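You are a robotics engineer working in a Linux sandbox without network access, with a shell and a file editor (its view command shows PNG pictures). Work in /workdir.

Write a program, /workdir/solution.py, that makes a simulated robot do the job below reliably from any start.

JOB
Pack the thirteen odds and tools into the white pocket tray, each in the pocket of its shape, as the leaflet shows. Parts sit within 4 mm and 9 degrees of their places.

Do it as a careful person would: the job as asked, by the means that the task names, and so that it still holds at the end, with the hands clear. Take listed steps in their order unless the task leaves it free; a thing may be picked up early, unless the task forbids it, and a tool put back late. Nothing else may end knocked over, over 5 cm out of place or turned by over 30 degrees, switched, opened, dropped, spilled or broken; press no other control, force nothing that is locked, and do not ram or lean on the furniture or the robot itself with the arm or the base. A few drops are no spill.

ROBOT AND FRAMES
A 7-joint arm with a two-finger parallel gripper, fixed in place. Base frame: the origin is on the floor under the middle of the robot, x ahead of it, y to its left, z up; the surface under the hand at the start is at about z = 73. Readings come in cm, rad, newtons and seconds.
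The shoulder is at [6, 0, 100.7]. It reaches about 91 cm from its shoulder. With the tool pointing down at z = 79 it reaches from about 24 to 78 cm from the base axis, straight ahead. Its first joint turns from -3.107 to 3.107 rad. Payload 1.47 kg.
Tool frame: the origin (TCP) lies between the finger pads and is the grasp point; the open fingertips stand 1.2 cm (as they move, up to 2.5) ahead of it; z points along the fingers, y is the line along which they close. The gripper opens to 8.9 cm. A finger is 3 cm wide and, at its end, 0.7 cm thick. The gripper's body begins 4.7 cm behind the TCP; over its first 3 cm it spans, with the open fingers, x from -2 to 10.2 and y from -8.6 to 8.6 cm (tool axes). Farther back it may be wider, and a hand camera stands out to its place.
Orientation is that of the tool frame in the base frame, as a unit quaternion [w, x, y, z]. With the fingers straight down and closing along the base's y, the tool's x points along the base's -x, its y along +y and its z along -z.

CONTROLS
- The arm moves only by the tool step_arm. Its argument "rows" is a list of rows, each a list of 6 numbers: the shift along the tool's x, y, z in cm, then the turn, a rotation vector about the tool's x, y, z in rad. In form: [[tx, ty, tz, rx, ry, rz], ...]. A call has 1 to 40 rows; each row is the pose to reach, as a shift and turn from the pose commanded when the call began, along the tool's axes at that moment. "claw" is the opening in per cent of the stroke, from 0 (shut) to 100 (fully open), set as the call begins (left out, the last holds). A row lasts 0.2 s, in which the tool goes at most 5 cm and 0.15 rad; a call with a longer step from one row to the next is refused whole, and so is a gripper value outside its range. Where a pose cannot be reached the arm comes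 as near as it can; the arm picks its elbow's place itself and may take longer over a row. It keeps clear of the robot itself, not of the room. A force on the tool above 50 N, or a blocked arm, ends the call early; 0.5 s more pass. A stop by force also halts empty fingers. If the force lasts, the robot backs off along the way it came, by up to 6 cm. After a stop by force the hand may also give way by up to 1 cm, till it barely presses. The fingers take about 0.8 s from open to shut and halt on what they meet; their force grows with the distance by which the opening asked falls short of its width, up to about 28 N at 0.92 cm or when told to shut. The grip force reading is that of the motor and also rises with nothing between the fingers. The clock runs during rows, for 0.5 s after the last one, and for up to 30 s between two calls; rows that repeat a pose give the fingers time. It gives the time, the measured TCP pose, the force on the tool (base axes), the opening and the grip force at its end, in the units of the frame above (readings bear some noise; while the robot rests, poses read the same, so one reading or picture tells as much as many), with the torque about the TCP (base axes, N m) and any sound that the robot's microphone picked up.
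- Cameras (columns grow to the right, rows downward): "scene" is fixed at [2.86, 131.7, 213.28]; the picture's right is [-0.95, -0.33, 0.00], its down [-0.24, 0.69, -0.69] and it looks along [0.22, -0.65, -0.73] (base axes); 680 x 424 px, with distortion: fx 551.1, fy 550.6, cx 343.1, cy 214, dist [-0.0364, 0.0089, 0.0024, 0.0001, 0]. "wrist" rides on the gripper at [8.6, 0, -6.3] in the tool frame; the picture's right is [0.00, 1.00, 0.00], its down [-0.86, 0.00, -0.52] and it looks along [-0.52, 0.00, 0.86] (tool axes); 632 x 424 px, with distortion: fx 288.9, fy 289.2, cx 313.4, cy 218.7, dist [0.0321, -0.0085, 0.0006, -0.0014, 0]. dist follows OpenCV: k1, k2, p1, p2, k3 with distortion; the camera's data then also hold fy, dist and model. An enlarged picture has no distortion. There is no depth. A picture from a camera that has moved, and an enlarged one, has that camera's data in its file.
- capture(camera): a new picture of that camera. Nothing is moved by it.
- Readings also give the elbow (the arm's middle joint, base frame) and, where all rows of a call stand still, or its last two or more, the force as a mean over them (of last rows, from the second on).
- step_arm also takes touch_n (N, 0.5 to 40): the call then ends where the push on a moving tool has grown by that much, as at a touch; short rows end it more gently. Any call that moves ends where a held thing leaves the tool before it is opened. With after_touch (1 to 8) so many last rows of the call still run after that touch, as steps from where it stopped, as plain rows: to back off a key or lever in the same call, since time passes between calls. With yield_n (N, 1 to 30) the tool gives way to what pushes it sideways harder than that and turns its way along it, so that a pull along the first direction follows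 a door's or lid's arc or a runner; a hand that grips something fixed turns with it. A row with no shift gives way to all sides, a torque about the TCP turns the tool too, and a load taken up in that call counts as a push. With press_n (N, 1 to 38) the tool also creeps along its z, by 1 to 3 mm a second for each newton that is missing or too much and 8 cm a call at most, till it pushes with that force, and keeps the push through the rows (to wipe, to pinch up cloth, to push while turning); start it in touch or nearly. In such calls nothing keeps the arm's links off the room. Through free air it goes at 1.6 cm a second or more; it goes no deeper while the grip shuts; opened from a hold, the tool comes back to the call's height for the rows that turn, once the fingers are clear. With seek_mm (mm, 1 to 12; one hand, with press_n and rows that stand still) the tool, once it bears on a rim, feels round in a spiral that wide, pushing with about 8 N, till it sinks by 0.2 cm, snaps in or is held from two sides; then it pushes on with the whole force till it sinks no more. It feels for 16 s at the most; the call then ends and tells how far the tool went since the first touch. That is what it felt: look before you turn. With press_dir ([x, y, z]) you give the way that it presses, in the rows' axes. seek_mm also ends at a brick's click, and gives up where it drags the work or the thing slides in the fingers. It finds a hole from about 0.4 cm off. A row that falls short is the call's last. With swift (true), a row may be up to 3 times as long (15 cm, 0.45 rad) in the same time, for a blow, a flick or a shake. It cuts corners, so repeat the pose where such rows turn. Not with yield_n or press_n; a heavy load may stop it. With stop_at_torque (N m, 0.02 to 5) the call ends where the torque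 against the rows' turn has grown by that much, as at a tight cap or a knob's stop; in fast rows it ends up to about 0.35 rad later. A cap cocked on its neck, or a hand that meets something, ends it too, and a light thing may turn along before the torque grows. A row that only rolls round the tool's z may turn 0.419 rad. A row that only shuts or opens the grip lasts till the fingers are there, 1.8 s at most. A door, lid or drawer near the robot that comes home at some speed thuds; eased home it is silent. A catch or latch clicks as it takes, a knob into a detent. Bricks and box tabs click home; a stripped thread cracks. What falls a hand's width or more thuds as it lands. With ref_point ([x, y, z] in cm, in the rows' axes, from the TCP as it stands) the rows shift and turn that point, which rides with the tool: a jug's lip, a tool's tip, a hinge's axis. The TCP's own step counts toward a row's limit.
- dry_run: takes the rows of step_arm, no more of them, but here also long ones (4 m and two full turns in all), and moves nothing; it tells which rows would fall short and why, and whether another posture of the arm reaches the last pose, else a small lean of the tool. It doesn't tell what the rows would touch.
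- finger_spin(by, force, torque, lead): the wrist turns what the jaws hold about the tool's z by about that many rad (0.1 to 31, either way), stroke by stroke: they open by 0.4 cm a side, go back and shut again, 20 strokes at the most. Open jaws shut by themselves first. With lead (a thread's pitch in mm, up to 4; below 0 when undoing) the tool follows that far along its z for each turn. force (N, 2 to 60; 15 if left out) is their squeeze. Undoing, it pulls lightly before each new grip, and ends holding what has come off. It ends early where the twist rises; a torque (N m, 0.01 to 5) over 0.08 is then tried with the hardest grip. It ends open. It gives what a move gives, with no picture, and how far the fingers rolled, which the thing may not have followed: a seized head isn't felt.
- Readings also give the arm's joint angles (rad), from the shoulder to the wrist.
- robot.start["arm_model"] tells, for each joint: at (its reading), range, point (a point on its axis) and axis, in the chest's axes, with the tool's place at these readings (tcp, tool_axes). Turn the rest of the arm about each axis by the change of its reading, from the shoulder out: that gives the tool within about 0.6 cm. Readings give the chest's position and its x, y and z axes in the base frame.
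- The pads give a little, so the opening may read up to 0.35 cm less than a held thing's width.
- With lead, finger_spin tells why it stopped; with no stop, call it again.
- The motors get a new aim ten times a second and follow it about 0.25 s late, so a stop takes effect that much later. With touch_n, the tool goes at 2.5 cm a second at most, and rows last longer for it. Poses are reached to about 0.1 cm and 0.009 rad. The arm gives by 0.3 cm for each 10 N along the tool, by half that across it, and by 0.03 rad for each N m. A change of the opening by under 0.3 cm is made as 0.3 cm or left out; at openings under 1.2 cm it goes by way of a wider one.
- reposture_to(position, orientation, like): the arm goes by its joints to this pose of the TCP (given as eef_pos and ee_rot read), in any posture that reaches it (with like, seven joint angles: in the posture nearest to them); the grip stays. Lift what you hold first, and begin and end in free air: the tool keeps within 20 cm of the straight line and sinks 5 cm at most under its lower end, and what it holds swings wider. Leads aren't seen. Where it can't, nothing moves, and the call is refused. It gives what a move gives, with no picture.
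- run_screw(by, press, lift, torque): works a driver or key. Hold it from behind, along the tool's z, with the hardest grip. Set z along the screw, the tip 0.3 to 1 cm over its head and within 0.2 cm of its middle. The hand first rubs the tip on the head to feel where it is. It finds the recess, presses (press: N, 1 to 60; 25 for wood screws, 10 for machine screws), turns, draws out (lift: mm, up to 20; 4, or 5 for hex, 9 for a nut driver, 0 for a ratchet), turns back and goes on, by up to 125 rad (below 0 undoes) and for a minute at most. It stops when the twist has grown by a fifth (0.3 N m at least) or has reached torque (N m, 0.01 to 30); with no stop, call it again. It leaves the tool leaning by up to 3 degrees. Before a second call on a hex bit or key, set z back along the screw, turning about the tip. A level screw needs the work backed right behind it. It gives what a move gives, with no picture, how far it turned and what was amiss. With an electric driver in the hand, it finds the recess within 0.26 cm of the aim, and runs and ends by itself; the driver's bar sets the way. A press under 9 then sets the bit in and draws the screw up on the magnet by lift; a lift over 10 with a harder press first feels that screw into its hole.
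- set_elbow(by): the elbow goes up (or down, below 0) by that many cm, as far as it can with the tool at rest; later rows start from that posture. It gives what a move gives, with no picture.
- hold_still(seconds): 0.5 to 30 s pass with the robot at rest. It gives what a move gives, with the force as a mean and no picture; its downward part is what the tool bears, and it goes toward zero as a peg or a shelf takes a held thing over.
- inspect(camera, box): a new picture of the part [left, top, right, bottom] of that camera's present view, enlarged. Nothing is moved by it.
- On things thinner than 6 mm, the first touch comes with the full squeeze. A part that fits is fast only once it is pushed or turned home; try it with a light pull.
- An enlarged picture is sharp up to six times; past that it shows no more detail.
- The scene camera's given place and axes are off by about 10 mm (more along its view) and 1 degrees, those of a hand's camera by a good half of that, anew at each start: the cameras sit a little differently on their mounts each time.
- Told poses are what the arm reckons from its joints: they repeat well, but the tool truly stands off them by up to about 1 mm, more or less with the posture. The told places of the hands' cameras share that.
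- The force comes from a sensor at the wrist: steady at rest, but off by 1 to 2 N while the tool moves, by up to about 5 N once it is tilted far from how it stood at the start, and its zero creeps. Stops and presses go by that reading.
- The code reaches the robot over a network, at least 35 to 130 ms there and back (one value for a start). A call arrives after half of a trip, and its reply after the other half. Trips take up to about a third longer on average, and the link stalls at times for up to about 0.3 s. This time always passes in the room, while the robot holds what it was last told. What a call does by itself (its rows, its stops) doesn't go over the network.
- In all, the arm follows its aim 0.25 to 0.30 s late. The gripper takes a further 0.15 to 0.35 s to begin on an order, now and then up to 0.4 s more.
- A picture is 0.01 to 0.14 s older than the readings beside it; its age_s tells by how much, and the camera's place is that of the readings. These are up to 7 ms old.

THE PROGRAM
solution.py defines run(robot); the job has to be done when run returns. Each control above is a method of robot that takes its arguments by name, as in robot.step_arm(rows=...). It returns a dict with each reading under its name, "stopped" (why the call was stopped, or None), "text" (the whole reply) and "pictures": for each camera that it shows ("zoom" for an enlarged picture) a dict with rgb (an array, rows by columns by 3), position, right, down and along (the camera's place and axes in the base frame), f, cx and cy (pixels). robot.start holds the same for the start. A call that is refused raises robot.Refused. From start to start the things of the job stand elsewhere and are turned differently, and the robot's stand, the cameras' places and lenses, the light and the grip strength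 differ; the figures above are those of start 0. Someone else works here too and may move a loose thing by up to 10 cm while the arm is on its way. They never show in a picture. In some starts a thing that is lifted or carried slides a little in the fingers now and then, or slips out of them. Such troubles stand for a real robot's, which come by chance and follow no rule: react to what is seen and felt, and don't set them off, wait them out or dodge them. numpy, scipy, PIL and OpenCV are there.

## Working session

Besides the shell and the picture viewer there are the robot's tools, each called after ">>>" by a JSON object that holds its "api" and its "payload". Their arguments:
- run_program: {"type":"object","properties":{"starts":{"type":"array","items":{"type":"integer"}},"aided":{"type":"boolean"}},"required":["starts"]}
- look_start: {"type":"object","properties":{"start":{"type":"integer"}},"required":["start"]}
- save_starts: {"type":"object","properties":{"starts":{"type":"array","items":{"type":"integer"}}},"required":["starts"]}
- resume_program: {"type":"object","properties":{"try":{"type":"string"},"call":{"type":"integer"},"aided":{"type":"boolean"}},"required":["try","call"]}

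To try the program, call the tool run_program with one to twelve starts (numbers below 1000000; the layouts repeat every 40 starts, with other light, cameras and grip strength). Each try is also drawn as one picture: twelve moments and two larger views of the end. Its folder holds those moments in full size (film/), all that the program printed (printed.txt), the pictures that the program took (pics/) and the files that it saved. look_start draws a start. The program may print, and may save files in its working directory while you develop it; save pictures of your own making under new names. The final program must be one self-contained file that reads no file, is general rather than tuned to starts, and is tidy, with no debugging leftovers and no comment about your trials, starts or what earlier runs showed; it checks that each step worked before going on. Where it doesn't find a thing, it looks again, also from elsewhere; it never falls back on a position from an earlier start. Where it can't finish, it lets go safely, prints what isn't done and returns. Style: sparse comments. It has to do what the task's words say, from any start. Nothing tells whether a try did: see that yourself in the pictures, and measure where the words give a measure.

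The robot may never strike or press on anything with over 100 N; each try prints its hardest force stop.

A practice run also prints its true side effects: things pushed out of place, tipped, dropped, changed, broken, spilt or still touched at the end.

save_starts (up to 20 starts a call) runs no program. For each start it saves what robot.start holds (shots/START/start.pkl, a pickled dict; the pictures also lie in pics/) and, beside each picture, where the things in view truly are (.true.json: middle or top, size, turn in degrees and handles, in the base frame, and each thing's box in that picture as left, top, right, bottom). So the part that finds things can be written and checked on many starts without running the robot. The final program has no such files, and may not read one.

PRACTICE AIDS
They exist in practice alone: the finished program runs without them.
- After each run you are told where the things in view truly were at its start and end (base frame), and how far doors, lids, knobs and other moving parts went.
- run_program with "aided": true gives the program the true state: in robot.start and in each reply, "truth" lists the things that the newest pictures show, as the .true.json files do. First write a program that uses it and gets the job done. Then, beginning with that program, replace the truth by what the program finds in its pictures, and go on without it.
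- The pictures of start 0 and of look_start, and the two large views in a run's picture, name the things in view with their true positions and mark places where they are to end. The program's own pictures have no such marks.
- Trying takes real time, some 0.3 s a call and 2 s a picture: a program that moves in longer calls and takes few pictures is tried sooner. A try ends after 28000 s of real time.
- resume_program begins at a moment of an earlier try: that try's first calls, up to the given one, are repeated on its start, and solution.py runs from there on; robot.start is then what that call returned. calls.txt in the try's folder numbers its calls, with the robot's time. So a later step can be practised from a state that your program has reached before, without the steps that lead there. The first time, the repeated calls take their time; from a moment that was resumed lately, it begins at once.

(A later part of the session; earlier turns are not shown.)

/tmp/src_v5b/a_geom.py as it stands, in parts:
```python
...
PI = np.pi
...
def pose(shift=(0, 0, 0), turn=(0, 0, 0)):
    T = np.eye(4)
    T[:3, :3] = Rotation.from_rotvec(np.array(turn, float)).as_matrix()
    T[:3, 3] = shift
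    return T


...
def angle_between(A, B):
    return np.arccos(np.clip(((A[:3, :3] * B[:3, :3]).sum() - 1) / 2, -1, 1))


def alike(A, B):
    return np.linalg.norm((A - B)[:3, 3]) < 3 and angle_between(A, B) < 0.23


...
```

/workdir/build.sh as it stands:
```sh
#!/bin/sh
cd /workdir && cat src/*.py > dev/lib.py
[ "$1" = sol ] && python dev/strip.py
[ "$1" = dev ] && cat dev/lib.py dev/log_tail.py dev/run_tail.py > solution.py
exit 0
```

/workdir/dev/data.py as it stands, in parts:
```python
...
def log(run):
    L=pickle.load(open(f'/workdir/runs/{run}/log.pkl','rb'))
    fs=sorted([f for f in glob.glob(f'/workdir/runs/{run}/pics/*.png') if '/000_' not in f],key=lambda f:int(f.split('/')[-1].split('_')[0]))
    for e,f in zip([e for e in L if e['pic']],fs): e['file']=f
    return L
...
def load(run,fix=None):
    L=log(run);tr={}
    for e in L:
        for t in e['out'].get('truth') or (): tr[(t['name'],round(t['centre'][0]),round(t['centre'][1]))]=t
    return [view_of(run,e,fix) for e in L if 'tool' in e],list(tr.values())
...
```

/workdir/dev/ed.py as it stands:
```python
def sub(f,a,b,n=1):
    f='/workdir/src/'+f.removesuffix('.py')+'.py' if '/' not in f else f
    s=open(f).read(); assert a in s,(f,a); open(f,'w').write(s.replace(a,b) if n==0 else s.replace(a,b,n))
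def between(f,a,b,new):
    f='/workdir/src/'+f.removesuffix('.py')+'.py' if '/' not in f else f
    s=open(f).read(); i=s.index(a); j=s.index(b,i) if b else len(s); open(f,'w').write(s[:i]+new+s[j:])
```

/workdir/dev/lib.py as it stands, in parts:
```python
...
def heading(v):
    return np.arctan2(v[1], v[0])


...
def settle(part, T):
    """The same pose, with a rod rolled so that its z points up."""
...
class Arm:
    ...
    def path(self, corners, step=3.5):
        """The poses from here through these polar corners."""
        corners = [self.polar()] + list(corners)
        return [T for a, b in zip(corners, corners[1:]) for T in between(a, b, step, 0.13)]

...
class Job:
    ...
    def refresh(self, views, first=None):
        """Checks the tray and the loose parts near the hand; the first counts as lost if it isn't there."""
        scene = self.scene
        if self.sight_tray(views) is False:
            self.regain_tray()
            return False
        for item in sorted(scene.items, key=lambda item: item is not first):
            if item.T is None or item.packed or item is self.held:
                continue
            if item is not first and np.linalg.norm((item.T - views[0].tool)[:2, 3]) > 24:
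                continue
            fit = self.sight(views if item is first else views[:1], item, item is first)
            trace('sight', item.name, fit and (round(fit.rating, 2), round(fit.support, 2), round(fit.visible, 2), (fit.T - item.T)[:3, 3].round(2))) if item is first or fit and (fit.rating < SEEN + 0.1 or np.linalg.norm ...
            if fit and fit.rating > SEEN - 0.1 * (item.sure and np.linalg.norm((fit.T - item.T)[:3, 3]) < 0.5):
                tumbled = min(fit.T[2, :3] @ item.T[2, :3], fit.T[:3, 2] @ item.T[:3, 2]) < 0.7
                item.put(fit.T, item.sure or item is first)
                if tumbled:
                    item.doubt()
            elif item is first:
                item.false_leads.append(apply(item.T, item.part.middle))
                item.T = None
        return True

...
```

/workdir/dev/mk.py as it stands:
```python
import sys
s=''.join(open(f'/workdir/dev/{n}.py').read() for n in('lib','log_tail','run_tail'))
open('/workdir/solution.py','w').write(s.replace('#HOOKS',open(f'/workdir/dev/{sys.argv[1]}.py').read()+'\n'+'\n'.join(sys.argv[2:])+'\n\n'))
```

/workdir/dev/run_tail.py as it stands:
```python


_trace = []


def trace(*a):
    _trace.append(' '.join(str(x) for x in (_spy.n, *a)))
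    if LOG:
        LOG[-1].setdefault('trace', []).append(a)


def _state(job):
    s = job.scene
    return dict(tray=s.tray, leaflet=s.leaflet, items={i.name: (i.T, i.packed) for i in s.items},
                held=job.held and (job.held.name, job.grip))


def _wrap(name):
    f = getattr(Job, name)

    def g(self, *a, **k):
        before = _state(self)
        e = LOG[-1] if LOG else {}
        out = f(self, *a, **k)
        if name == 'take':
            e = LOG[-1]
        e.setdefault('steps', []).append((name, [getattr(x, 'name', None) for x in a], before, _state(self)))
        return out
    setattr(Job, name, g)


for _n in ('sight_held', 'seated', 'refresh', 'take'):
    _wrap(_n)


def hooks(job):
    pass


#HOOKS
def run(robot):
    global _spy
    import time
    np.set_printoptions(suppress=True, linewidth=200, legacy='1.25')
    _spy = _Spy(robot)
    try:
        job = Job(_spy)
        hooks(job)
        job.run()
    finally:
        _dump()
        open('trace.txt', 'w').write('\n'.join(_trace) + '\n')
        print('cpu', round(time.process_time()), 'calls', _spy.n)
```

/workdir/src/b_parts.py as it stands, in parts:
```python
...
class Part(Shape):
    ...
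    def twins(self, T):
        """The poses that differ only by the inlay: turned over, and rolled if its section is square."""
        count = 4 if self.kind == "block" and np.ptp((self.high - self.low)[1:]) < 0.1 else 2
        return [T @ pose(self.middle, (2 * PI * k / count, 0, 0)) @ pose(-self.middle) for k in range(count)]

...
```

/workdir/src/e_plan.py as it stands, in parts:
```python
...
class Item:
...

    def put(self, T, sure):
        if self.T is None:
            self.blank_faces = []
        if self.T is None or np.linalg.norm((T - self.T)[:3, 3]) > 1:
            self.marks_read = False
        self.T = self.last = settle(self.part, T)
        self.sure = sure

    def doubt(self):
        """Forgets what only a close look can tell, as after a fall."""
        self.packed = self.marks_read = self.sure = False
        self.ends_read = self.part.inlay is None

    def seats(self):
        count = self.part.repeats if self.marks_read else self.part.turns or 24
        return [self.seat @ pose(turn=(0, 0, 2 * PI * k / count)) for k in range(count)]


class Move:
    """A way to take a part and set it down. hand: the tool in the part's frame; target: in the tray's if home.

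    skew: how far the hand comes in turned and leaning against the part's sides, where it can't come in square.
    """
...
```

```bash
cd /workdir && awk '$1>=351 && $1<=476' runs/040_start64/trace.txt | cut -c1-170; grep -n "def alike" -A4 src/*.py; awk '$1>=600' runs/040_start64/trace.txt | grep -v "line up\|sight" | cut -c1-150 | sed -n 1,60p
```

```text
351 short stopped in row 6: the held thing left the tool; the commande [29.08 -6.31 -4.41] [ 0.   -0.   -0.43]
351 slipped charger
357 found charger 0.78 [21.7 55.8 74.8] [0. 1. 0.]
358 move charger False 14.9 (0, 0.22) [ 1.3  56.3  75.85 -0.16 -1.03  0.11] [ 1.18 61.39 76.01 -0.2  -0.49  2.76]
361 sight charger (0.82, 0.95, 1.0, array([ 0.03, -0.03,  0.  ]))
363 sight charger (0.76, 0.87, 1.0, array([ 0.02,  0.  , -0.01]))
365 down True [-0.07 -0.03  0.17]
366 gripped 5.37 4.8
371 repostured [ 1.28 -0.26  0.02  1.99  0.01  1.41 -0.01] 
373 move charger False 18.0 (0, 0.22) [ 1.3  56.29 75.84 -0.15 -1.03  0.1 ] [ 1.18 61.39 76.01 -0.2  -0.5   2.76]
376 sight charger (0.83, 0.94, 0.96, array([-0.23,  0.14, -0.01]))
378 sight charger (0.7, 0.87, 1.0, array([ 0.02, -0.  ,  0.  ]))
380 down True [0.03 0.04 0.19]
381 gripped 5.32 4.8
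386 repostured [ 1.24 -0.26  0.05  1.99  0.02  1.41 -0.01] 
388 move charger False 21.1 (0, 0.22) [ 1.3  56.3  75.88 -0.14 -1.03  0.11] [ 1.18 61.35 76.08 -0.2  -0.5   2.76]
391 sight charger (0.83, 0.95, 1.0, array([-0.08,  0.09, -0.01]))
393 sight charger (0.76, 0.87, 1.0, array([ 0.03, -0.03,  0.01]))
395 down True [-0.03  0.09  0.15]
396 gripped 5.28 4.8
397 short  [ 0.39 -0.01 -0.11] [0.   0.01 0.01]
401 repostured [ 1.3  -0.26  0.01  1.99  0.    1.42  0.  ] 
403 move charger False 24.2 (0, 0.22) [ 1.3  56.35 75.87 -0.13 -1.04  0.12] [ 1.18 61.35 76.08 -0.2  -0.5   2.76]
406 sight charger (0.82, 0.94, 1.0, array([-0.16,  0.11,  0.01]))
408 sight charger (0.71, 0.87, 1.0, array([ 0.02, -0.  ,  0.02]))
410 down True [-0.04  0.09  0.13]
411 gripped 5.32 4.8
416 repostured [ 1.29 -0.26  0.01  1.99  0.01  1.41 -0.01] 
418 move charger False 27.2 (0, 0.22) [ 1.31 56.42 75.9  -0.12 -1.04  0.13] [ 1.18 61.35 76.08 -0.2  -0.5   2.76]
421 sight charger (0.83, 0.94, 0.98, array([-0.25,  0.03, -0.  ]))
423 sight charger (0.77, 0.88, 1.0, array([ 0.04, -0.01,  0.  ]))
425 down True [-0.    0.08  0.11]
426 gripped 5.32 4.8
431 repostured [ 1.29 -0.26  0.02  2.    0.    1.41 -0.01] 
433 move charger False 30.3 (0, 0.22) [ 1.31 56.38 75.9  -0.1  -1.04  0.15] [ 1.18 61.35 76.08 -0.2  -0.5   2.76]
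436 sight charger (0.83, 0.95, 1.0, array([-0.15,  0.05,  0.  ]))
438 sight charger (0.78, 0.89, 1.0, array([ 0.03, -0.  ,  0.  ]))
440 down True [ 0.05 -0.04  0.12]
441 gripped 5.37 4.8
446 repostured [ 1.28 -0.26  0.02  2.    0.01  1.41 -0.01] 
448 move charger False 7.2 (0, 0) [ 1.31 56.54 76.02  0.04 -0.78  0.04] [ 1.18 61.15 75.95 -0.29 -0.73  2.76]
451 sight charger (0.59, 0.73, 1.0, array([-0.15,  0.04,  0.02]))
453 sight charger (0.74, 0.86, 1.0, array([ 0.01, -0.03,  0.  ]))
455 down True [ 0.03 -0.04 -0.03]
456 gripped 4.8 4.8
457 in hand 0.96 118 [-0.    0.   -0.01] [-0.    -0.    -0.005]
460 held 0.94
460 line up 0.03 None
462 held 0.94
462 line up 0.07 None
464 lowered -0.01 False to seat 1.15 [ 0.03 -0.02]
469 repostured [ 1.15 -0.26  0.03  1.99  0.01  1.41 -0.01] 
471 move charger True 2.6 (0, 0) [ 1.17 62.3  77.82 -0.    0.   -0.37] [ 0.65 56.39 77.68 -0.    0.    0.15]
474 sight charger (0.77, 0.87, 1.0, array([-0.2 , -0.16,  1.74]))
475 ends [(-0.86, 0.15), (0.86, 0.0)] []
476 move charger False 6.0 (0, 0) [ 1.18 60.96 75.99 -0.26 -0.74 -0.34] [ 1.28 53.68 75.93  0.68  0.41 -1.02]
src/a_geom.py:64:def alike(A, B):
src/a_geom.py-65-    return np.linalg.norm((A - B)[:3, 3]) < 3 and angle_between(A, B) < 0.23
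src/a_geom.py-66-
src/a_geom.py-67-
src/a_geom.py-68-def unit(v):
600 seated bottle 0.81 [ 0.07 -0.02  0.05]
602 move battery True 1.9 (0, 0) [ 1.   34.28 77.2   0.    0.    0.08] [ 0.46 52.54 77.85 -0.01 -0.    1.91]
607 move battery True 1.9 (0, 0) [ 1.   34.31 77.21 -0.   -0.    0.09] [ 0.46 52.54 77.85 -0.   -0.    1.91]
613 down True [ 0.04 -0.05  0.02]
614 gripped 2.6 2.6
615 in hand 0.84 159 [-0.03 -0.05 -0.01] [0.001 0.002 0.001]
618 held 0.3
618   slid 0.86 [-0.03  0.   -0.12] [-0.     0.003  0.   ]
620 held 0.87
622 lowered 0.08 False to seat -0.1 [0.04 0.01]
628 seated battery 0.76 [0.01 0.05 0.02]
630 move first capacitor True 3.2 (0, 0) [ 0.35 73.77 77.45  0.06 -0.24  0.18] [ 0.55 51.73 78.14 -0.   -0.23 -0.02]
635 move first capacitor True 2.9 (0, 0) [ 0.34 73.3  77.47  0.05 -0.25  0.18] [ 0.54 51.18 78.15 -0.24 -0.06 -1.32]
641 down True [ 0.03 -0.01 -0.02]
642 gripped 2.49 2.5
643 in hand 0.85 239 [-0.04 -0.02 -0.01] [-0.002 -0.003 -0.   ]
646 held 0.87
648 held 0.81
650 lowered 0.02 False to seat -0.1 [ 0.02 -0.01]
656 seated first capacitor 0.91 [ 0.03 -0.02  0.06]
658 move second capacitor True 2.0 (0, 0) [ 0.96 62.89 77.13 -0.   -0.02 -1.75] [ 0.66 50.05 77.92  0.01  0.   -1.43]
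663 move second capacitor True 2.0 (0, 0) [ 0.96 62.79 77.15 -0.   -0.   -1.7 ] [ 0.66 50.06 77.84 -0.   -0.   -0.64]
669 down True [ 0.01 -0.02 -0.01]
670 gripped 2.49 2.5
671 in hand 0.93 209 [-0.01  0.03  0.  ] [-0.001 -0.003 -0.   ]
674 held 0.91
676 held 0.91
678 lowered 0.04 False to seat -0.07 [-0.02  0.01]
684 seated second capacitor 0.91 [ 0.1  -0.    0.08]
686 move motor True 2.1 (0, 0) [ 1.13 51.68 77.29 -0.    0.   -1.13] [ 0.78 49.54 77.85 -0.01 -0.01 -0.76]
693 down True [-0.01  0.07  0.05]
694 gripped 3.17 3.2
695 in hand 0.9 179 [-0.01 -0.    0.07] [-0.002 -0.002  0.   ]
698 held 0.89
700 held 0.59
700   slid 0.84 [-0.01  0.   -0.24] [-0.     0.001 -0.   ]
702 lowered 0.14 False to seat -0.1 [0.07 0.05]
708 seated motor 0.72 [0.1  0.04 0.11]
715 seated screwdriver 0.79 [-0.01  0.01  0.03]
715 seated brush 0.67 [-0.17  0.02  0.07]
715 seated marker 0.83 [0.05 0.   0.05]
715 seated fuse holder 0.91 [0.   0.01 0.07]
715 seated timer 0.8 [0.02 0.06 0.06]
715 seated buzzer 0.79 [ 0.07 -0.03  0.05]
715 seated charger 0.86 [-0.04 -0.08  0.03]
715 seated transformer 0.8 [ 0.07 -0.02  0.03]
715 seated bottle 0.8 [ 0.08 -0.04  0.02]
715 seated battery 0.69 [-0.03  0.08 -0.01]
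715 seated first capacitor 0.85 [ 0.03 -0.03  0.07]
715 seated second capacitor 0.88 [ 0.08 -0.02  0.04]
715 seated motor 0.64 [-0.07  0.    0.02]
```

```bash
cd /workdir && grep -n "CAPACITOR = " -A5 src/b_parts.py; grep -n "failed_picks" src/e_plan.py; sed -n '/    def is_home/,/^$/p;/    def seat(/,/^$/p' src/e_plan.py; python - <<'EOF'
import sys; sys.path.insert(0,'dev')
from data import *
run='040_start64'; L=log(run)
for e in L:
    if 630<=e['n']<=690:
        tr=[t for t in e['out'].get('truth') or () if 'capacitor' in t['name']]
        for s in e.get('steps',()):
            if s[0] in('refresh','take','seated','sight_held'):
                b=[(k[:3],round(np.degrees(heading(v[0][:3,0]))),v[0][:2,3].round()) for k,v in s[3]['items'].items() if 'capac' in k and v[0] is not None]
                print(e['n'],e['call'],s[0],b,[(t['yaw'],np.round(t['centre'][:2])) for t in tr])
EOF
```

```text
101:CAPACITOR = Part("drum", [("navy", drum(1.24, 0, 4.18, 0.11)), ("steel", drum(0.93, 4.18, 4.2))],
102-                 (-1.25, 1.25, -1.25, 1.25, 0, 4.0), 1.6,
103-                 marks=(np.vstack([ring(0.06, z, 8, (x, 0)) for x in (-0.5, 0.5) for z in (4.22, 4.3, 4.38)]),
104-                        np.vstack([ring(r, 4.2, 16) for r in (0.2, 0.5, 0.75)])),
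105-                 repeats=2, inlay=(ring(0.6, 4.2, 12), ring(1.08, 4.18, 12)))
106-MOTOR = Part("drum", [("black", drum(1.6, 0, 0.7)), ("can", drum(1.6, 0.7, 3.77, 0.14)),
91:        self.false_leads, self.failed_picks, self.blank_faces = [], [], []
286:                                         + 3 * sum(alike(pick, failed) for failed in item.failed_picks), skew)
    def seat(self, item):
        return min((self.tray @ seat for seat in item.seats()), key=lambda T: angle_between(T, item.T))

    def is_home(self, item):
        part, T, seat = item.part, item.T, self.seat(item)
        off = apply(T, part.middle) - apply(seat, part.middle)
        lift = off[2] + np.abs(T[2, :2]) @ part.high[:2]
        return np.hypot(*off[:2]) < 0.35 and lift < 0.65 * part.depth and angle_between(T, seat) < 0.2

633 capture refresh [('fir', 0, array([75., 24.])), ('sec', 0, array([42., 52.]))] [(-87.0, array([42., 52.])), (29.0, array([75., 24.]))]
637 capture refresh [('fir', 30, array([75., 24.])), ('sec', 0, array([42., 52.]))] [(-87.0, array([42., 52.])), (29.0, array([75., 24.]))]
639 capture refresh [('fir', 30, array([75., 24.])), ('sec', 0, array([42., 52.]))] [(-87.0, array([42., 52.])), (29.0, array([75., 24.]))]
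643 capture take [('fir', 30, array([75., 24.])), ('sec', 0, array([42., 52.]))] [(-87.0, array([42., 52.])), (29.0, array([75., 24.]))]
646 capture sight_held [('fir', -44, array([49., 27.])), ('sec', 0, array([42., 52.]))] [(-87.0, array([42., 52.])), (-50.0, array([50., 27.]))]
648 capture sight_held [('fir', -44, array([49., 27.])), ('sec', 0, array([42., 52.]))] [(-87.0, array([42., 52.])), (-50.0, array([50., 27.]))]
656 capture seated [('fir', -44, array([49., 27.])), ('sec', 0, array([42., 52.]))] [(-87.0, array([42., 52.])), (-50.0, array([50., 27.]))]
661 capture refresh [('fir', -44, array([49., 27.])), ('sec', 0, array([42., 52.]))] [(-87.0, array([42., 52.])), (-50.0, array([50., 27.]))]
665 capture refresh [('fir', -44, array([49., 27.])), ('sec', -87, array([42., 52.]))] [(-87.0, array([42., 52.])), (-50.0, array([50., 27.]))]
667 capture refresh [('fir', -44, array([49., 27.])), ('sec', -87, array([42., 52.]))] [(-87.0, array([42., 52.])), (-50.0, array([50., 27.]))]
671 capture take [('fir', -44, array([49., 27.])), ('sec', -87, array([42., 52.]))] [(-87.0, array([42., 52.])), (-50.0, array([50., 27.]))]
674 capture sight_held [('fir', -44, array([49., 27.])), ('sec', -44, array([46., 31.]))] [(-35.0, array([46., 31.])), (-50.0, array([50., 27.]))]
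676 capture sight_held [('fir', -44, array([49., 27.])), ('sec', -44, array([46., 30.]))] [(-35.0, array([46., 30.])), (-50.0, array([50., 27.]))]
684 capture seated [('fir', -44, array([49., 27.])), ('sec', -44, array([46., 31.]))] [(-35.0, array([46., 31.])), (-50.0, array([50., 27.]))]
689 capture refresh [('fir', -44, array([49., 27.])), ('sec', -44, array([46., 31.]))] [(-35.0, array([46., 31.])), (-50.0, array([50., 27.]))]
```

```bash
cd /workdir && cat dev/judge.py | head -40; python - <<'EOF'
import sys,os; sys.path.insert(0,'dev')
from data import *
out={'capacitor':[],'timer':[]}
for run in sorted(os.listdir('runs')):
    if not os.path.exists(f'runs/{run}/log.pkl') or int(run[:3])<24 or run=='038_start143': continue
    L=pickle.load(open(f'runs/{run}/log.pkl','rb'))
    tr=[e['out'].get('truth') for e in L if e['out'].get('truth')]
    if not tr: continue
    t=tr[-1]; tray=[x for x in t if 'tray' in x['name']]
    if not tray: continue
    for k,n in (('capacitor',180),('timer',30)):
        for x in t:
            if k in x['name'] and x['foot_top_z'][0]>73.3: out[k].append((round((x['yaw']-tray[0]['yaw']+n/2)%n-n/2),run[1:3]+'_'+run.split('start')[1]))
for k,v in out.items(): print(k,len(v),sorted(abs(a) for a,_ in v),[b for b in v if abs(b[0])>4])
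EOF
```

```text
"""verdict per run from the last truth seen + trace summary (aided runs)"""
import sys,os; sys.path.insert(0,'/workdir/dev')
from data import *
def verdict(things):
    tray=tpose([t for t in things if 'tray' in t['name']][0]);bad=[];worst=0
    for name,P,x,y,turn in STEPS:
        seat=tray@pose((x,y,TRAY_TOP-P.depth),(0,0,turn));mid=apply(seat,P.middle)
        ts=[t for t in things if NAMES.get(t['name']) is P]
        if not ts: bad.append(name+' unseen');continue
        t=min(ts,key=lambda t:np.linalg.norm(t['centre']-mid));d=np.linalg.norm(t['centre']-mid)
        n=P.repeats or P.turns;a=abs(np.degrees(wrap(np.radians(t['yaw'])-heading(seat[:3,0]),2*PI/n))) if n else 0
        worst=max(worst,d)
        if d>.35 or a>8 or t['tilt']>5: bad.append(f'{name} {d:.1f}cm {a:.0f}deg tilt {t["tilt"]}')
    return bad or f'ALL IN ({worst:.2f})'
for pat in sys.argv[1:]:
  for r in sorted(map(os.path.basename,glob.glob(f'/workdir/runs/{pat}*' if '_' not in pat else f'/workdir/runs/{pat}')),key=lambda r:(r[:3],int(r.split('start')[1].split('_')[0]))):
    tr=open(f'/workdir/runs/{r}/trace.txt').read().split('\n')
    order=[]
    for l in tr:
        w=l.split()
        if len(w)>2 and w[1]=='move':
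            nm=' '.join(w[2:4]) if w[2] in('fuse','first','second') else w[2]
            if not order or order[-1]!=nm: order.append(nm)
    cnt=lambda k:sum(k in l for l in tr)
    L=pickle.load(open(f'/workdir/runs/{r}/log.pkl','rb'));th=[t for e in [e for e in L if e['call']=='capture'][-2:] for t in e['out'].get('truth') or ()]
    print(r,verdict(th) if any('tray' in t['name'] for t in th) else '-','order ok' if order==[s[0] for s in STEPS] else order,{k.strip():cnt(k) for k in('slipped',' slid ','lowered','askew','no room',' dry ','tray lost','reposture','down False',' short ') if cnt(k)},open(f'/workdir/runs/{r}/printed.txt').read().strip()[-200:].replace('\n',' | '))
capacitor 70 [0, 0, 0, 0, 0, 0, 0, 0, 0, 0, 0, 0, 0, 0, 0, 0, 0, 0, 0, 0, 0, 1, 1, 1, 1, 1, 1, 1, 1, 1, 1, 1, 1, 1, 1, 1, 1, 1, 1, 1, 1, 1, 1, 1, 1, 1, 1, 1, 2, 2, 2, 2, 2, 2, 2, 2, 2, 2, 2, 2, 2, 2, 2, 3, 3, 5, 6, 6, 9, 13] [(6, '26_44'), (13, '28_91'), (5, '38_150'), (9, '40_64'), (-6, '40_64')]
timer 36 [0, 0, 0, 0, 0, 0, 0, 0, 0, 0, 0, 0, 0, 0, 0, 0, 0, 0, 0, 0, 0, 0, 0, 1, 1, 1, 1, 1, 1, 1, 1, 1, 4, 4, 5, 8] [(-5, '32_62'), (8, '38_134')]
```

```bash
cd /workdir && sed -n 262,345p src/e_plan.py
```

```text
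        part, up, middle = item.part, T[2, :3], apply(T, item.part.middle)
        floors = [self.table] * (not self.over_tray(middle)) + [self.table + TRAY_TOP] * int(self.over_tray(middle, 4))
        floors += [floors[-1] + 0.8, floors[-1] + 1.6] * tight
        skews = [(turn, lean) for turn, lean in SKEWS
                 if (not turn or part.turns == 1) and (not lean or part.kind == "block")]
        drop_price = 50 if not home else 1.5 if part is MARKER else 0.8  # the marker rolls if it falls far
        options, holds = [], {}
        for (axis, width), tilt, floor, aside in itertools.product(closing_axes(part, up, tight), TILTS, floors,
                                                                   (0, 0.9, -0.9, 1.8, -1.8)[:1 + 4 * tight]):
            down = unit(axis * (axis @ up) - up)
            z = down * np.cos(tilt) + np.cross(axis, down) * np.sin(tilt)
            axes = np.column_stack([np.cross(axis, z), axis, z])
            for extra, target in targets:
                end_up = target[2, :3]
                end_tilt, end_lean = np.arctan2(axes[:, 0] @ end_up, -z @ end_up), abs(axis @ end_up)
                if end_lean > (0.3 if part.kind == "rod" and not home else 0.05) or not -0.85 < end_tilt < 1.1:
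                    continue
                key = (floor, aside, *axes.round(3).ravel(), *end_up.round(3))
                if key not in holds:
                    end_floor = self.table + TRAY_TOP * home + PAD_GAP - target[2, 3]
                    hand, cost = seat_fingers(part, axes, width, [(up, floor + 0.3 - T[2, 3], 50),
                                                                  (end_up, end_floor, drop_price)], aside)
                    holds[key] = hand, [(cost + np.abs(skew) @ (6, 24) + posture_cost(pick)
                                         + 0.2 * angle_between(present, pick)
                                         + 3 * sum(alike(pick, failed) for failed in item.failed_picks), skew)
                                        for skew in skews for pick in [Move(hand, width, skew).pick(T)]]
                hand, picks = holds[key]
                if min(picks)[0] < 30:
                    place = target @ hand
                    cost = (extra + posture_cost(place) + 0.1 * width + 0.1 * angle_between(T @ hand, place)
                            + 16 * end_lean + sum(abs(t) * (2.5 if t < 0 else 1.5) for t in (tilt, end_tilt)))
                    options += [(cost + more, Move(hand, width, skew, target, home)) for more, skew in picks
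                                if cost + more < 30]
        options.sort(key=lambda option: option[0])
        ready, picks = [], {}
        for cost, move in options + [(np.inf, None)]:
            while ready and ready[0][0] <= cost:
                yield ready.pop(0)[1]
            if move is None:
                return
            key = id(move.hand), move.skew
            if key not in picks:
                picks[key] = self.pick_cost(item, T, move)
            more, move.opening = picks[key]
            if more < np.inf:
                more += self.place_cost(item, move.target @ move.hand, move, 0.35)
            if more < np.inf and (home or self.clearance(apply(move.target, part.surface[0]), item) > 0.7):
                move.cost = cost + more
                move.target = inv(self.tray) @ move.target if home else move.target
                ready = sorted(ready + [(cost + more, move)], key=lambda option: option[0])

    def place_cost(self, item, tool, move, least):
        """What letting go at this pose costs; by then the part has to be at least so deep in its pocket."""
        raised = self.headroom(tool, move.width, move.home)
        if move.home and item.part.depth - raised < least:
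            return np.inf
        return self.room_cost(shifted(tool, raised * UP), move.width + 1.0, item)

    def pick_cost(self, item, T, move):
        """What closing in on the part costs, and how wide to open for it."""
        if any(move.skew) and min(self.clearance(apply(move.swung(T, share), item.part.surface[0]), item)
                                  for share in (0.5, 1)) < 0.4:
            return np.inf, STROKE
        plays = np.array([0.7] if move.skew[1] else [2.4, 1.6, 1.0])
        return min((self.room_cost(move.pick(T), opening, None if T is item.T else item) + 0.4 * k, opening)
                   for k, opening in enumerate(np.minimum(move.span + plays, STROKE)))

    def drags(self, item, present, tipping):
        """Ways to draw the part into the open by its top, or to tip it by its edge: the tool's pose and the stroke."""
        points = apply(item.T, item.part.surface[0])
        height = points[:, 2].max()
        top, sides = points[points[:, 2] > height - 0.3], points[points[:, 2] > points[:, 2].min() + 0.6]
        top = np.r_[top[np.linalg.norm(top - top.mean(0), axis=1).argmin(), :2], height + tip_depth(0)]
        ways, leads, turns = ring(3.5, 0, 16), (0, 0.5), np.arange(4) * PI / 2
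        if tipping:
            across = unit(np.cross(UP, item.T[:3, 0]))
            top += across * ((apply(item.T, item.part.middle) - top) @ across)
            ways = [2.1 * side * across for side in (1, -1) if side * item.roll >= 0 or item.roll > 1]
            ways = [way for way in ways if self.clearance(sides + way, item, False) > 0.3]
            leads, turns = [0.9 if not item.roll else 0.65 if item.roll > 1 else 0.4], turns[1::2]
        options = []
        for way in ways:
            gain = sum(self.clearance(sides + share * way, item, False) for share in (0.3, 0.6, 1))
            gain += 2 * self.room[tuple(plan_cell(top + 2 * way)[::-1])]
```

```bash
cd /workdir && python - <<'EOF'
import sys; sys.path.insert(0,'dev')
from ed import *
sub('e_plan','''+ 3 * sum(alike(pick, failed) for failed in item.failed_picks), skew)''','''+ 3 * sum(alike(pick, failed) for failed in item.failed_picks) ** 2, skew)''')
between('e_plan','    def put(self, T, sure):','    def doubt(','''    def put(self, T, sure):
        if self.T is None:
            self.blank_faces = []
        if self.T is None or np.linalg.norm((T - self.T)[:3, 3]) > 1 or angle_between(T, self.T) > 0.3:
            self.marks_read = False
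        self.T = self.last = settle(self.part, T)
        self.sure = sure

    def update(self, T, sure):
        """Takes up a new sighting. While the part hasn't moved, it keeps its own among the poses that look alike."""
        if angle_between(T, self.T) > 0.2:
            count = self.part.turns or 72
            same = min((P @ pose(turn=(0, 0, 2 * PI * k / count)) for k in range(count)
                        for P in (self.part.twins(T) if self.part.inlay else [T])), key=lambda P: angle_between(P, self.T))
            if np.linalg.norm((same - self.T)[:3, 3]) < 0.5 and angle_between(same, self.T) < 0.2:
                T = same
        tumbled = min(T[2, :3] @ self.T[2, :3], T[:3, 2] @ self.T[:3, 2]) < 0.7
        self.put(T, sure)
        if tumbled:
            self.doubt()

''')
between('f_job','                tumbled = min(','            elif item is first:','''                item.update(fit.T, item.sure or item is first)
''')
EOF
./build.sh; grep -n "inlay=" src/b_parts.py | cut -c1-60; awk 'length>122' src/e_plan.py | grep -v trace; sed -n '/^def angle_between/,/^$/p' src/a_geom.py; sed -n 94,114p src/b_parts.py
```

```text
31:    def __init__(self, kind, solids, body, depth, marks=N
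79:                   (-2.8, 2.8, -1.2, 1.2, 0, 2.4), 1.2, i
85:              (-2, 2, -2, 2, 0, 1.9), 1.0, inlay=(ring(1.
89:               inlay=(block(0.6, 0.2, 2.8, 2.8), block(2.
105:                 repeats=2, inlay=(ring(0.6, 4.2, 12), r
                        for P in (self.part.twins(T) if self.part.inlay else [T])), key=lambda P: angle_between(P, self.T))
def angle_between(A, B):
    return np.arccos(np.clip(((A[:3, :3] * B[:3, :3]).sum() - 1) / 2, -1, 1))

              (-2.1, 2.1, -1.1, 1.1, 0.2, 4.8), 1.6)
BATTERY = Part("block", [("teal", cut(block(2.58, 1.68, 0, 4.54, 0.16), 0, 3.35)),
                         ("copper", cut(block(2.58, 1.68, 0, 4.54, 0.16), 3.35, 5)),
                         ("steel", drum(0.34, 4.54, 4.8, 0.05, (0.63, 0), 12)),
                         ("steel", drum(0.27, 4.54, 4.8, 0.05, (-0.63, 0), 12))],
               (-1.3, 1.3, -0.85, 0.85, 0.1, 4.4), 1.6,
               marks=(ring(0.3, 4.8, 12, (0.64, 0)), ring(0.55, 4.55, 12, (0.64, 0))), repeats=1)
CAPACITOR = Part("drum", [("navy", drum(1.24, 0, 4.18, 0.11)), ("steel", drum(0.93, 4.18, 4.2))],
                 (-1.25, 1.25, -1.25, 1.25, 0, 4.0), 1.6,
                 marks=(np.vstack([ring(0.06, z, 8, (x, 0)) for x in (-0.5, 0.5) for z in (4.22, 4.3, 4.38)]),
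                        np.vstack([ring(r, 4.2, 16) for r in (0.2, 0.5, 0.75)])),
                 repeats=2, inlay=(ring(0.6, 4.2, 12), ring(1.08, 4.18, 12)))
MOTOR = Part("drum", [("black", drum(1.6, 0, 0.7)), ("can", drum(1.6, 0.7, 3.77, 0.14)),
                      ("can", drum(0.15, 3.77, 4.69, sides=8)), ("gold", drum(0.44, 4.69, 5.25, 0.05, sides=12))],
             (-1.6, 1.6, -1.6, 1.6, 0, 3.6), 1.6)

# The stub aerial is no part of the job, but stands high and is easily knocked over.
AERIAL = Part("drum", [("steel", lathe([(0, 1.15), (1.0, 1.15), (1.6, 0.7)])),
                       ("black", drum(0.6, 1.6, 7, 0.1, sides=20))], (0,) * 6, 0)
AERIAL_BULK = Shape([("black", drum(1.3, 0, 7, sides=12))])
```

```bash
cd /workdir && python - <<'EOF'
import sys; sys.path.insert(0,'dev')
from ed import *
between('e_plan','            count = self.part.turns or 72','            if np.linalg.norm((same','''            twins, count = self.part.twins(T) if self.part.inlay else [T], self.part.turns or 72
            same = min((P @ pose(turn=(0, 0, 2 * PI * k / count)) for P in twins for k in range(count)),
                       key=lambda P: angle_between(P, self.T))
''')
EOF
./build.sh; python dev/mk.py x_drop "SEED, ONLY, EARLY = 5, ('fuse holder','charger','buzzer','second capacitor'), 0.2" && python -c "import solution"
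```

```text
(no output)
```

>>> {"api": "run_program", "payload": {"starts": [72,64,100,102,103,107], "aided": true}}

```text
start 72: the program ran to its end; ended at 1742 s after 1120 calls; force stops 0; side effects: none; picture: runs/041_start72/film.png
truly, at the start (base frame, cm): white pocket tray middle [48.1, 33.7, 74.1], turned -52.0 degrees; green screwdriver middle [30.5, 63.7, 74.2], turned 66.0 degrees; short red brush middle [82.5, 25.4, 73.9], turned 99.0 degrees; blue marker middle [39.2, 57.3, 74.0], turned -94.0 degrees; porcelain fuse holder middle [69.4, 5.4, 74.2], turned -13.0 degrees; orange timer middle [62.7, 12.8, 74.5], turned -43.0 degrees; round black buzzer middle [54.8, 10.7, 74.0], turned 14.0 degrees; white phone charger middle [14.4, 40.2, 74.4], turned -143.0 degrees; yellow transformer middle [59.2, 3.7, 74.8], turned -103.0 degrees; dark red scent bottle middle [23.8, 42.0, 76.4], turned 75.0 degrees; teal block battery middle [32.2, 26.3, 75.4], turned -62.0 degrees; tall blue capacitor middle [25.3, 52.6, 75.1], turned -93.0 degrees; tall blue capacitor middle [45.4, 9.6, 75.1], turned 46.0 degrees; round silver motor middle [34.2, 18.9, 75.6], turned 96.0 degrees
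truly, at the end (base frame, cm): white pocket tray middle [48.1, 33.7, 74.1], turned -52.0 degrees; green screwdriver middle [37.9, 33.4, 75.1], turned -52.0 degrees; short red brush middle [49.2, 25.7, 75.3], turned -52.0 degrees; blue marker middle [40.4, 37.1, 75.3], turned -51.0 degrees; porcelain fuse holder middle [60.1, 15.4, 74.2], turned -24.0 degrees; orange timer middle [42.3, 42.9, 75.6], turned -85.0 degrees; round black buzzer middle [47.0, 37.2, 75.2], turned 31.0 degrees; white phone charger middle [51.6, 31.4, 75.4], turned -51.0 degrees; yellow transformer middle [56.1, 25.7, 75.7], turned -51.0 degrees; dark red scent bottle middle [47.1, 46.9, 77.0], turned 129.0 degrees; teal block battery middle [50.6, 42.5, 76.0], turned 39.0 degrees; tall blue capacitor middle [53.8, 38.3, 75.7], turned -50.0 degrees; tall blue capacitor middle [57.3, 34.2, 75.7], turned 130.0 degrees; round silver motor middle [60.9, 29.6, 76.2], turned 90.0 degrees; leaflet middle [66.6, 59.2, 86.3], turned -54.0 degrees
Not done: fuse holder
cpu 360 calls 1120

start 64: the program ran to its end; ended at 668 s after 521 calls; force stops 0; side effects: none; picture: runs/041_start64/film.png
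truly, at the start (base frame, cm): white pocket tray middle [54.6, 32.3, 74.1], turned 136.0 degrees; green screwdriver middle [28.8, 64.4, 74.2], turned -130.0 degrees; short red brush middle [73.6, 10.8, 73.9], turned 83.0 degrees; blue marker middle [15.9, 49.9, 74.0], turned 150.0 degrees; porcelain fuse holder middle [64.5, 5.9, 74.2], turned -32.0 degrees; orange timer middle [51.8, 5.5, 74.5], turned 117.0 degrees; round black buzzer middle [46.9, 12.4, 74.0], turned -57.0 degrees; white phone charger middle [35.1, 59.2, 74.4], turned 165.0 degrees; yellow transformer middle [33.2, 20.3, 74.8], turned 81.0 degrees; dark red scent bottle middle [29.7, 34.2, 76.4], turned 156.0 degrees; teal block battery middle [24.6, 29.0, 75.4], turned 152.0 degrees; tall blue capacitor middle [42.0, 51.4, 75.1], turned -87.0 degrees; tall blue capacitor middle [74.7, 24.4, 75.1], turned 29.0 degrees; round silver motor middle [28.4, 46.8, 75.6], turned 83.0 degrees
truly, at the end (base frame, cm): white pocket tray middle [54.7, 32.2, 74.1], turned 136.0 degrees; green screwdriver middle [64.5, 34.0, 75.2], turned 136.0 degrees; short red brush middle [52.3, 40.1, 75.3], turned 136.0 degrees; blue marker middle [62.9, 29.9, 75.3], turned 136.0 degrees; porcelain fuse holder middle [53.6, 44.8, 75.2], turned -44.0 degrees; orange timer middle [61.6, 23.8, 75.6], turned 106.0 degrees; round black buzzer middle [56.4, 28.9, 75.2], turned -71.0 degrees; white phone charger middle [50.9, 34.2, 75.4], turned 136.0 degrees; yellow transformer middle [45.9, 39.2, 75.7], turned 136.0 degrees; dark red scent bottle middle [57.4, 19.3, 77.0], turned 135.0 degrees; teal block battery middle [53.2, 23.4, 76.0], turned -134.0 degrees; tall blue capacitor middle [45.9, 30.6, 75.7], turned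 -43.0 degrees; tall blue capacitor middle [49.6, 26.9, 75.7], turned -41.0 degrees; round silver motor middle [41.5, 34.9, 76.2], turned 84.0 degrees; leaflet middle [70.8, 51.5, 86.3], turned -46.0 degrees
cpu 58 calls 521

start 100: the program ran to its end; ended at 656 s after 509 calls; force stops 0; side effects: none; picture: runs/041_start100/film.png
truly, at the start (base frame, cm): white pocket tray middle [50.6, 35.0, 74.1], turned -45.0 degrees; green screwdriver middle [25.1, 59.0, 74.2], turned 53.0 degrees; short red brush middle [54.5, 7.9, 73.9], turned 114.0 degrees; blue marker middle [38.1, 70.5, 74.0], turned -143.0 degrees; porcelain fuse holder middle [70.7, 6.7, 74.2], turned 61.0 degrees; orange timer middle [64.9, -1.9, 74.5], turned 121.0 degrees; round black buzzer middle [73.0, 21.9, 74.0], turned 90.0 degrees; white phone charger middle [25.8, 42.0, 74.4], turned 15.0 degrees; yellow transformer middle [62.0, 15.2, 74.8], turned -159.0 degrees; dark red scent bottle middle [52.0, 54.1, 76.4], turned -88.0 degrees; teal block battery middle [31.5, 53.7, 75.4], turned 30.0 degrees; tall blue capacitor middle [28.8, 34.7, 75.1], turned -170.0 degrees; tall blue capacitor middle [36.0, 23.2, 75.1], turned 108.0 degrees; round silver motor middle [17.5, 48.2, 75.6], turned 29.0 degrees
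truly, at the end (base frame, cm): white pocket tray middle [50.5, 35.0, 74.1], turned -45.0 degrees; green screwdriver middle [40.5, 33.5, 75.1], turned -45.0 degrees; short red brush middle [52.7, 27.3, 75.3], turned -45.0 degrees; blue marker middle [42.3, 37.4, 75.3], turned -45.0 degrees; porcelain fuse holder middle [51.5, 22.5, 75.2], turned -45.0 degrees; orange timer middle [43.7, 43.5, 75.6], turned 135.0 degrees; round black buzzer middle [49.0, 38.3, 75.2], turned 95.0 degrees; white phone charger middle [54.3, 33.1, 75.4], turned -45.0 degrees; yellow transformer middle [59.3, 27.9, 75.7], turned -45.0 degrees; dark red scent bottle middle [48.0, 48.0, 77.0], turned -45.0 degrees; teal block battery middle [52.1, 44.0, 76.0], turned 45.0 degrees; tall blue capacitor middle [55.8, 40.2, 75.7], turned 136.0 degrees; tall blue capacitor middle [59.5, 36.6, 75.7], turned 133.0 degrees; round silver motor middle [63.7, 32.3, 76.2], turned 29.0 degrees; leaflet middle [79.9, 53.2, 86.3], turned -37.0 degrees
cpu 56 calls 509

start 102: the program ran to its end; ended at 836 s after 629 calls; force stops 0; side effects: none; picture: runs/041_start102/film.png
truly, at the start (base frame, cm): white pocket tray middle [44.7, -10.5, 74.1], turned -90.0 degrees; green screwdriver middle [54.2, 25.3, 74.2], turned -178.0 degrees; short red brush middle [38.7, -47.0, 73.9], turned -3.0 degrees; blue marker middle [47.9, 12.7, 74.0], turned -157.0 degrees; porcelain fuse holder middle [45.2, -38.3, 74.2], turned 92.0 degrees; orange timer middle [32.5, -38.0, 74.5], turned -133.0 degrees; round black buzzer middle [58.0, -35.1, 74.0], turned -2.0 degrees; white phone charger middle [33.8, 15.6, 74.4], turned -67.0 degrees; yellow transformer middle [59.2, -46.2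, 74.8], turned -36.0 degrees; dark red scent bottle middle [60.7, 3.1, 76.4], turned 145.0 degrees; teal block battery middle [47.0, 20.2, 75.4], turned 177.0 degrees; tall blue capacitor middle [61.3, -12.2, 75.1], turned -79.0 degrees; tall blue capacitor middle [27.5, -27.0, 75.1], turned 8.0 degrees; round silver motor middle [27.6, -8.7, 75.6], turned 34.0 degrees; peg tin middle [52.5, -64.0, 75.0], turned -90.0 degrees
truly, at the end (base frame, cm): white pocket tray middle [44.8, -10.5, 74.1], turned -90.0 degrees; green screwdriver middle [36.6, -4.6, 75.1], turned -91.0 degrees; short red brush middle [40.8, -17.3, 75.3], turned -89.0 degrees; blue marker middle [40.7, -3.1, 75.3], turned -89.0 degrees; porcelain fuse holder middle [36.5, -20.0, 75.2], turned 90.0 degrees; orange timer middle [46.0, 0.2, 75.6], turned -120.0 degrees; round black buzzer middle [46.0, -7.2, 75.2], turned 143.0 degrees; white phone charger middle [46.0, -14.6, 75.4], turned -90.0 degrees; yellow transformer middle [45.9, -21.7, 75.7], turned -90.0 degrees; dark red scent bottle middle [52.3, 0.4, 77.0], turned -90.0 degrees; teal block battery middle [52.2, -5.4, 76.0], turned 0.0 degrees; tall blue capacitor middle [52.1, -10.6, 75.7], turned -92.0 degrees; tall blue capacitor middle [52.2, -15.9, 75.7], turned -92.0 degrees; round silver motor middle [52.2, -21.8, 76.2], turned 34.0 degrees; leaflet middle [81.0, -8.7, 86.3], turned -88.0 degrees
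cpu 90 calls 629

start 103: the program ran to its end; ended at 879 s after 642 calls; force stops 0; side effects: none; picture: runs/041_start103/film.png
truly, at the start (base frame, cm): white pocket tray middle [52.8, 26.0, 74.1], turned -44.0 degrees; green screwdriver middle [30.3, 37.3, 74.2], turned 49.0 degrees; short red brush middle [79.5, 16.9, 73.9], turned 112.0 degrees; blue marker middle [42.2, 51.8, 74.0], turned 24.0 degrees; porcelain fuse holder middle [74.3, 4.8, 74.2], turned 35.0 degrees; orange timer middle [64.2, 1.6, 74.5], turned 84.0 degrees; round black buzzer middle [65.3, -11.8, 74.0], turned -166.0 degrees; white phone charger middle [16.9, 44.2, 74.4], turned 5.0 degrees; yellow transformer middle [70.1, 13.7, 74.8], turned 108.0 degrees; dark red scent bottle middle [62.9, 37.5, 76.4], turned 115.0 degrees; teal block battery middle [44.6, 8.8, 75.4], turned -144.0 degrees; tall blue capacitor middle [19.9, 35.1, 75.1], turned 5.0 degrees; tall blue capacitor middle [73.8, -3.8, 75.1], turned -109.0 degrees; round silver motor middle [31.5, 21.9, 75.6], turned -150.0 degrees
truly, at the end (base frame, cm): white pocket tray middle [52.8, 26.1, 74.1], turned -44.0 degrees; green screwdriver middle [42.7, 24.5, 75.1], turned -44.0 degrees; short red brush middle [55.0, 18.4, 75.3], turned -44.0 degrees; blue marker middle [44.6, 28.4, 75.3], turned -44.0 degrees; porcelain fuse holder middle [53.9, 13.6, 75.2], turned 136.0 degrees; orange timer middle [45.9, 34.5, 75.6], turned 76.0 degrees; round black buzzer middle [51.3, 29.4, 75.2], turned 35.0 degrees; white phone charger middle [56.5, 24.1, 75.4], turned -44.0 degrees; yellow transformer middle [61.7, 19.1, 75.7], turned 136.0 degrees; dark red scent bottle middle [50.1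, 39.0, 77.0], turned 136.0 degrees; teal block battery middle [54.3, 34.9, 76.0], turned 45.0 degrees; tall blue capacitor middle [58.0, 31.4, 75.7], turned -45.0 degrees; tall blue capacitor middle [61.8, 27.7, 75.7], turned -43.0 degrees; round silver motor middle [66.0, 23.5, 76.2], turned -149.0 degrees; leaflet middle [75.7, 49.3, 86.3], turned -54.0 degrees; stub aerial middle [13.8, 52.0, 76.5], turned -45.0 degrees
cpu 88 calls 642

start 107: the program ran to its end; ended at 2494 s after 1481 calls; force stops 0; side effects: odd scent broken; picture: runs/041_start107/film.png
truly, at the start (base frame, cm): white pocket tray middle [49.4, 30.9, 74.1], turned -45.0 degrees; green screwdriver middle [38.8, 60.0, 74.2], turned 125.0 degrees; short red brush middle [77.4, 7.3, 73.9], turned 57.0 degrees; blue marker middle [22.7, 35.9, 74.0], turned -143.0 degrees; porcelain fuse holder middle [68.9, 16.4, 74.2], turned 86.0 degrees; orange timer middle [64.9, 8.8, 74.5], turned -138.0 degrees; round black buzzer middle [78.7, 24.2, 74.0], turned 67.0 degrees; white phone charger middle [10.3, 43.5, 74.4], turned -106.0 degrees; yellow transformer middle [69.5, 33.4, 74.8], turned 98.0 degrees; dark red scent bottle middle [14.7, 38.0, 76.4], turned -160.0 degrees; teal block battery middle [23.4, 49.9, 75.4], turned -130.0 degrees; tall blue capacitor middle [40.2, 50.8, 75.1], turned 132.0 degrees; tall blue capacitor middle [68.0, -6.4, 75.1], turned 117.0 degrees; round silver motor middle [35.7, 18.3, 75.6], turned 31.0 degrees
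truly, at the end (base frame, cm): white pocket tray middle [49.4, 30.9, 74.1], turned -45.0 degrees; green screwdriver middle [39.3, 29.3, 75.1], turned -45.0 degrees; short red brush middle [51.6, 23.1, 75.3], turned -45.0 degrees; blue marker middle [41.3, 33.3, 75.3], turned -45.0 degrees; porcelain fuse holder middle [50.5, 18.4, 75.2], turned 135.0 degrees; orange timer middle [42.6, 39.3, 75.6], turned -134.0 degrees; round black buzzer middle [47.9, 34.1, 75.2], turned 88.0 degrees; white phone charger middle [53.1, 29.0, 75.4], turned -44.0 degrees; yellow transformer middle [58.3, 23.9, 75.7], turned 135.0 degrees; teal block battery middle [51.0, 39.7, 76.0], turned 45.0 degrees; tall blue capacitor middle [58.3, 32.5, 75.7], turned 136.0 degrees; tall blue capacitor middle [54.7, 36.1, 75.7], turned 137.0 degrees; round silver motor middle [62.6, 28.3, 76.2], turned 31.0 degrees; leaflet middle [74.1, 51.6, 86.3], turned -41.0 degrees; stub aerial middle [10.3, 55.5, 76.5], turned -45.0 degrees
Not done: bottle
cpu 855 calls 1481
```

```bash
cd /workdir && grep -n "bottle" runs/041_start107/trace.txt | head -12 | cut -c1-170; n=$(grep "move bottle" runs/041_start107/trace.txt | head -1 | cut -d' ' -f1); awk -v n=$n '$1>=n-3 && $1<=n+40' runs/041_start107/trace.txt | cut -c1-200; python - <<EOF
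import pickle
L=pickle.load(open('/workdir/runs/041_start107/log.pkl','rb'))
for e in L:
    if $n<=e['n']<$n+30:
        o=e['out']; b=[(t['centre'],t['tilt']) for t in o.get('truth') or () if 'bottle' in t['name']]
        print(e['n'],e['call'],e['kw'],e['rows'],o.get('eef_pos'),o.get('opening'),o.get('stopped'),o.get('sound',''),b)
EOF
```

```text
11:26 found bottle 0.73 [14.7 38.  76.4] [ 0. -0.  1.]
207:528 move bottle True 3.6 (0, 0) [ 1.35 39.   77.14 -0.   -0.    0.58] [ 0.82 59.81 77.75  0.    0.01 -0.03]
208:531 sight bottle (0.87, 0.9, 1.0, array([ 0.06, -0.07, -0.03]))
209:533 sight bottle (0.87, 0.9, 1.0, array([ 0.  ,  0.01, -0.01]))
214:539 slipped bottle
215:627 found bottle 0.3 [50.6 19.7 78.4] [-0.  0.  1.]
216:628 move bottle True 1.8 (0, 0) [ 0.42 48.74 79.17 -0.04 -0.02  0.38] [ 0.82 59.8  77.75 -0.   -0.   -0.03]
217:634 sight bottle (0.15, 0.19, 1.0, array([3.58, 9.34, 1.43]))
218:677 found bottle 0.29 [49.9 17.5 78.5] [0.  0.1 1. ]
219:678 move bottle True 2.0 (0, 0) [ 0.38 47.15 79.44  0.04  0.02  0.42] [ 0.82 59.64 77.9  -0.   -0.1  -0.03]
220:684 sight bottle (0.08, 0.47, 1.0, array([1.54, 1.49, 3.53]))
324:924 found bottle 0.5 [52.9 28.  78.5] [ 0.  -0.1 -1. ]
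526 seated transformer 0.89 [0.04 0.07 0.04]
528 move bottle True 3.6 (0, 0) [ 1.35 39.   77.14 -0.   -0.    0.58] [ 0.82 59.81 77.75  0.    0.01 -0.03]
531 sight bottle (0.87, 0.9, 1.0, array([ 0.06, -0.07, -0.03]))
533 sight bottle (0.87, 0.9, 1.0, array([ 0.  ,  0.01, -0.01]))
535 down True [-0.02  0.   -0.07]
536 gripped 4.2 4.2
537 in hand 0.8 165 [ 0.04 -0.04  0.03] [-0.001  0.001 -0.002]
539 short stopped in row 5: the held thing left the tool; the commande [-22.31 -17.41  -1.78] [-0.   -0.   -0.96]
539 slipped bottle
528 dry_run {} 31 None None None  [([14.7, 38.0, 76.4], 0)]
529 dry_run {} 18 None None None  [([14.7, 38.0, 76.4], 0)]
530 step_arm {'claw': 74.15730337078651} 20 [14.74, 38.02, 83.69] 6.56 None  [([14.7, 38.0, 76.4], 0)]
531 capture {'camera': 'wrist'} 0 None None None  [([14.7, 38.0, 76.4], 0)]
532 step_arm {'claw': 74.15730337078651} 3 [14.76, 38.02, 82.5] 6.56 None  [([14.7, 38.0, 76.4], 0)]
533 capture {'camera': 'wrist'} 0 None None None  [([14.7, 38.0, 76.4], 0)]
534 step_arm {} 1 [14.76, 38.02, 82.5] 6.56 None  [([14.7, 38.0, 76.4], 0)]
535 step_arm {'touch_n': 5} 16 [14.76, 37.99, 77.05] 6.56 None  [([14.7, 38.0, 76.4], 0)]
536 step_arm {'claw': 0.0} 3 [14.77, 37.99, 77.07] 4.2 None  [([14.7, 38.1, 76.4], 0)]
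537 capture {'camera': 'wrist'} 0 None None None  [([14.7, 38.1, 76.4], 0)]
538 dry_run {} 16 None None None  [([14.7, 38.1, 76.4], 0)]
539 step_arm {} 18 [18.71, 40.16, 83.15] 0.99 stopped in row 5: the held thing left the tool; the commanded pose is now the measured one  [([-717.6, -561.4, -6003.3], 168)]
540 step_arm {'claw': 58.42696629213483} 3 [18.7, 40.15, 83.13] 5.19 None  [([-717.6, -561.4, -6003.3], 168)]
541 step_arm {} 8 [18.67, 40.16, 89.57] 5.19 None  [([-717.6, -561.4, -6003.3], 168)]
542 set_elbow {'by': 20} 0 [18.66, 40.15, 89.55] 5.19 None  [([-717.6, -561.4, -6003.3], 168)]
543 dry_run {} 9 None None None  [([-717.6, -561.4, -6003.3], 168)]
544 step_arm {'claw': 100.0} 11 [18.73, 40.1, 97.96] 8.89 None  [([-717.6, -561.4, -6003.3], 168)]
545 capture {'camera': 'wrist'} 0 None None None  [([-717.6, -561.4, -6003.3], 168)]
546 dry_run {} 8 None None None  [([-717.6, -561.4, -6003.3], 168)]
547 step_arm {'claw': 100.0} 10 [10.83, 33.85, 97.99] 8.89 None  [([-717.6, -561.4, -6003.3], 168)]
548 capture {'camera': 'wrist'} 0 None None None  [([-717.6, -561.4, -6003.3], 168)]
549 dry_run {} 8 None None None  [([-717.6, -561.4, -6003.3], 168)]
550 step_arm {'claw': 100.0} 10 [21.53, 30.4, 97.93] 8.89 None  [([-717.6, -561.4, -6003.3], 168)]
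551 capture {'camera': 'wrist'} 0 None None None  [([-717.6, -561.4, -6003.3], 168)]
552 dry_run {} 14 None None None  [([-717.6, -561.4, -6003.3], 168)]
553 step_arm {'claw': 100.0} 16 [49.46, 30.75, 98.07] 8.89 None  [([-717.6, -561.4, -6003.3], 168)]
554 capture {'camera': 'wrist'} 0 None None None  [([-717.6, -561.4, -6003.3], 168)]
555 dry_run {} 8 None None None  [([-717.6, -561.4, -6003.3], 168)]
556 step_arm {'claw': 100.0} 10 [39.14, 30.86, 97.91] 8.89 None  [([-717.6, -561.4, -6003.3], 168)]
557 capture {'camera': 'wrist'} 0 None None None  [([-717.6, -561.4, -6003.3], 168)]
```

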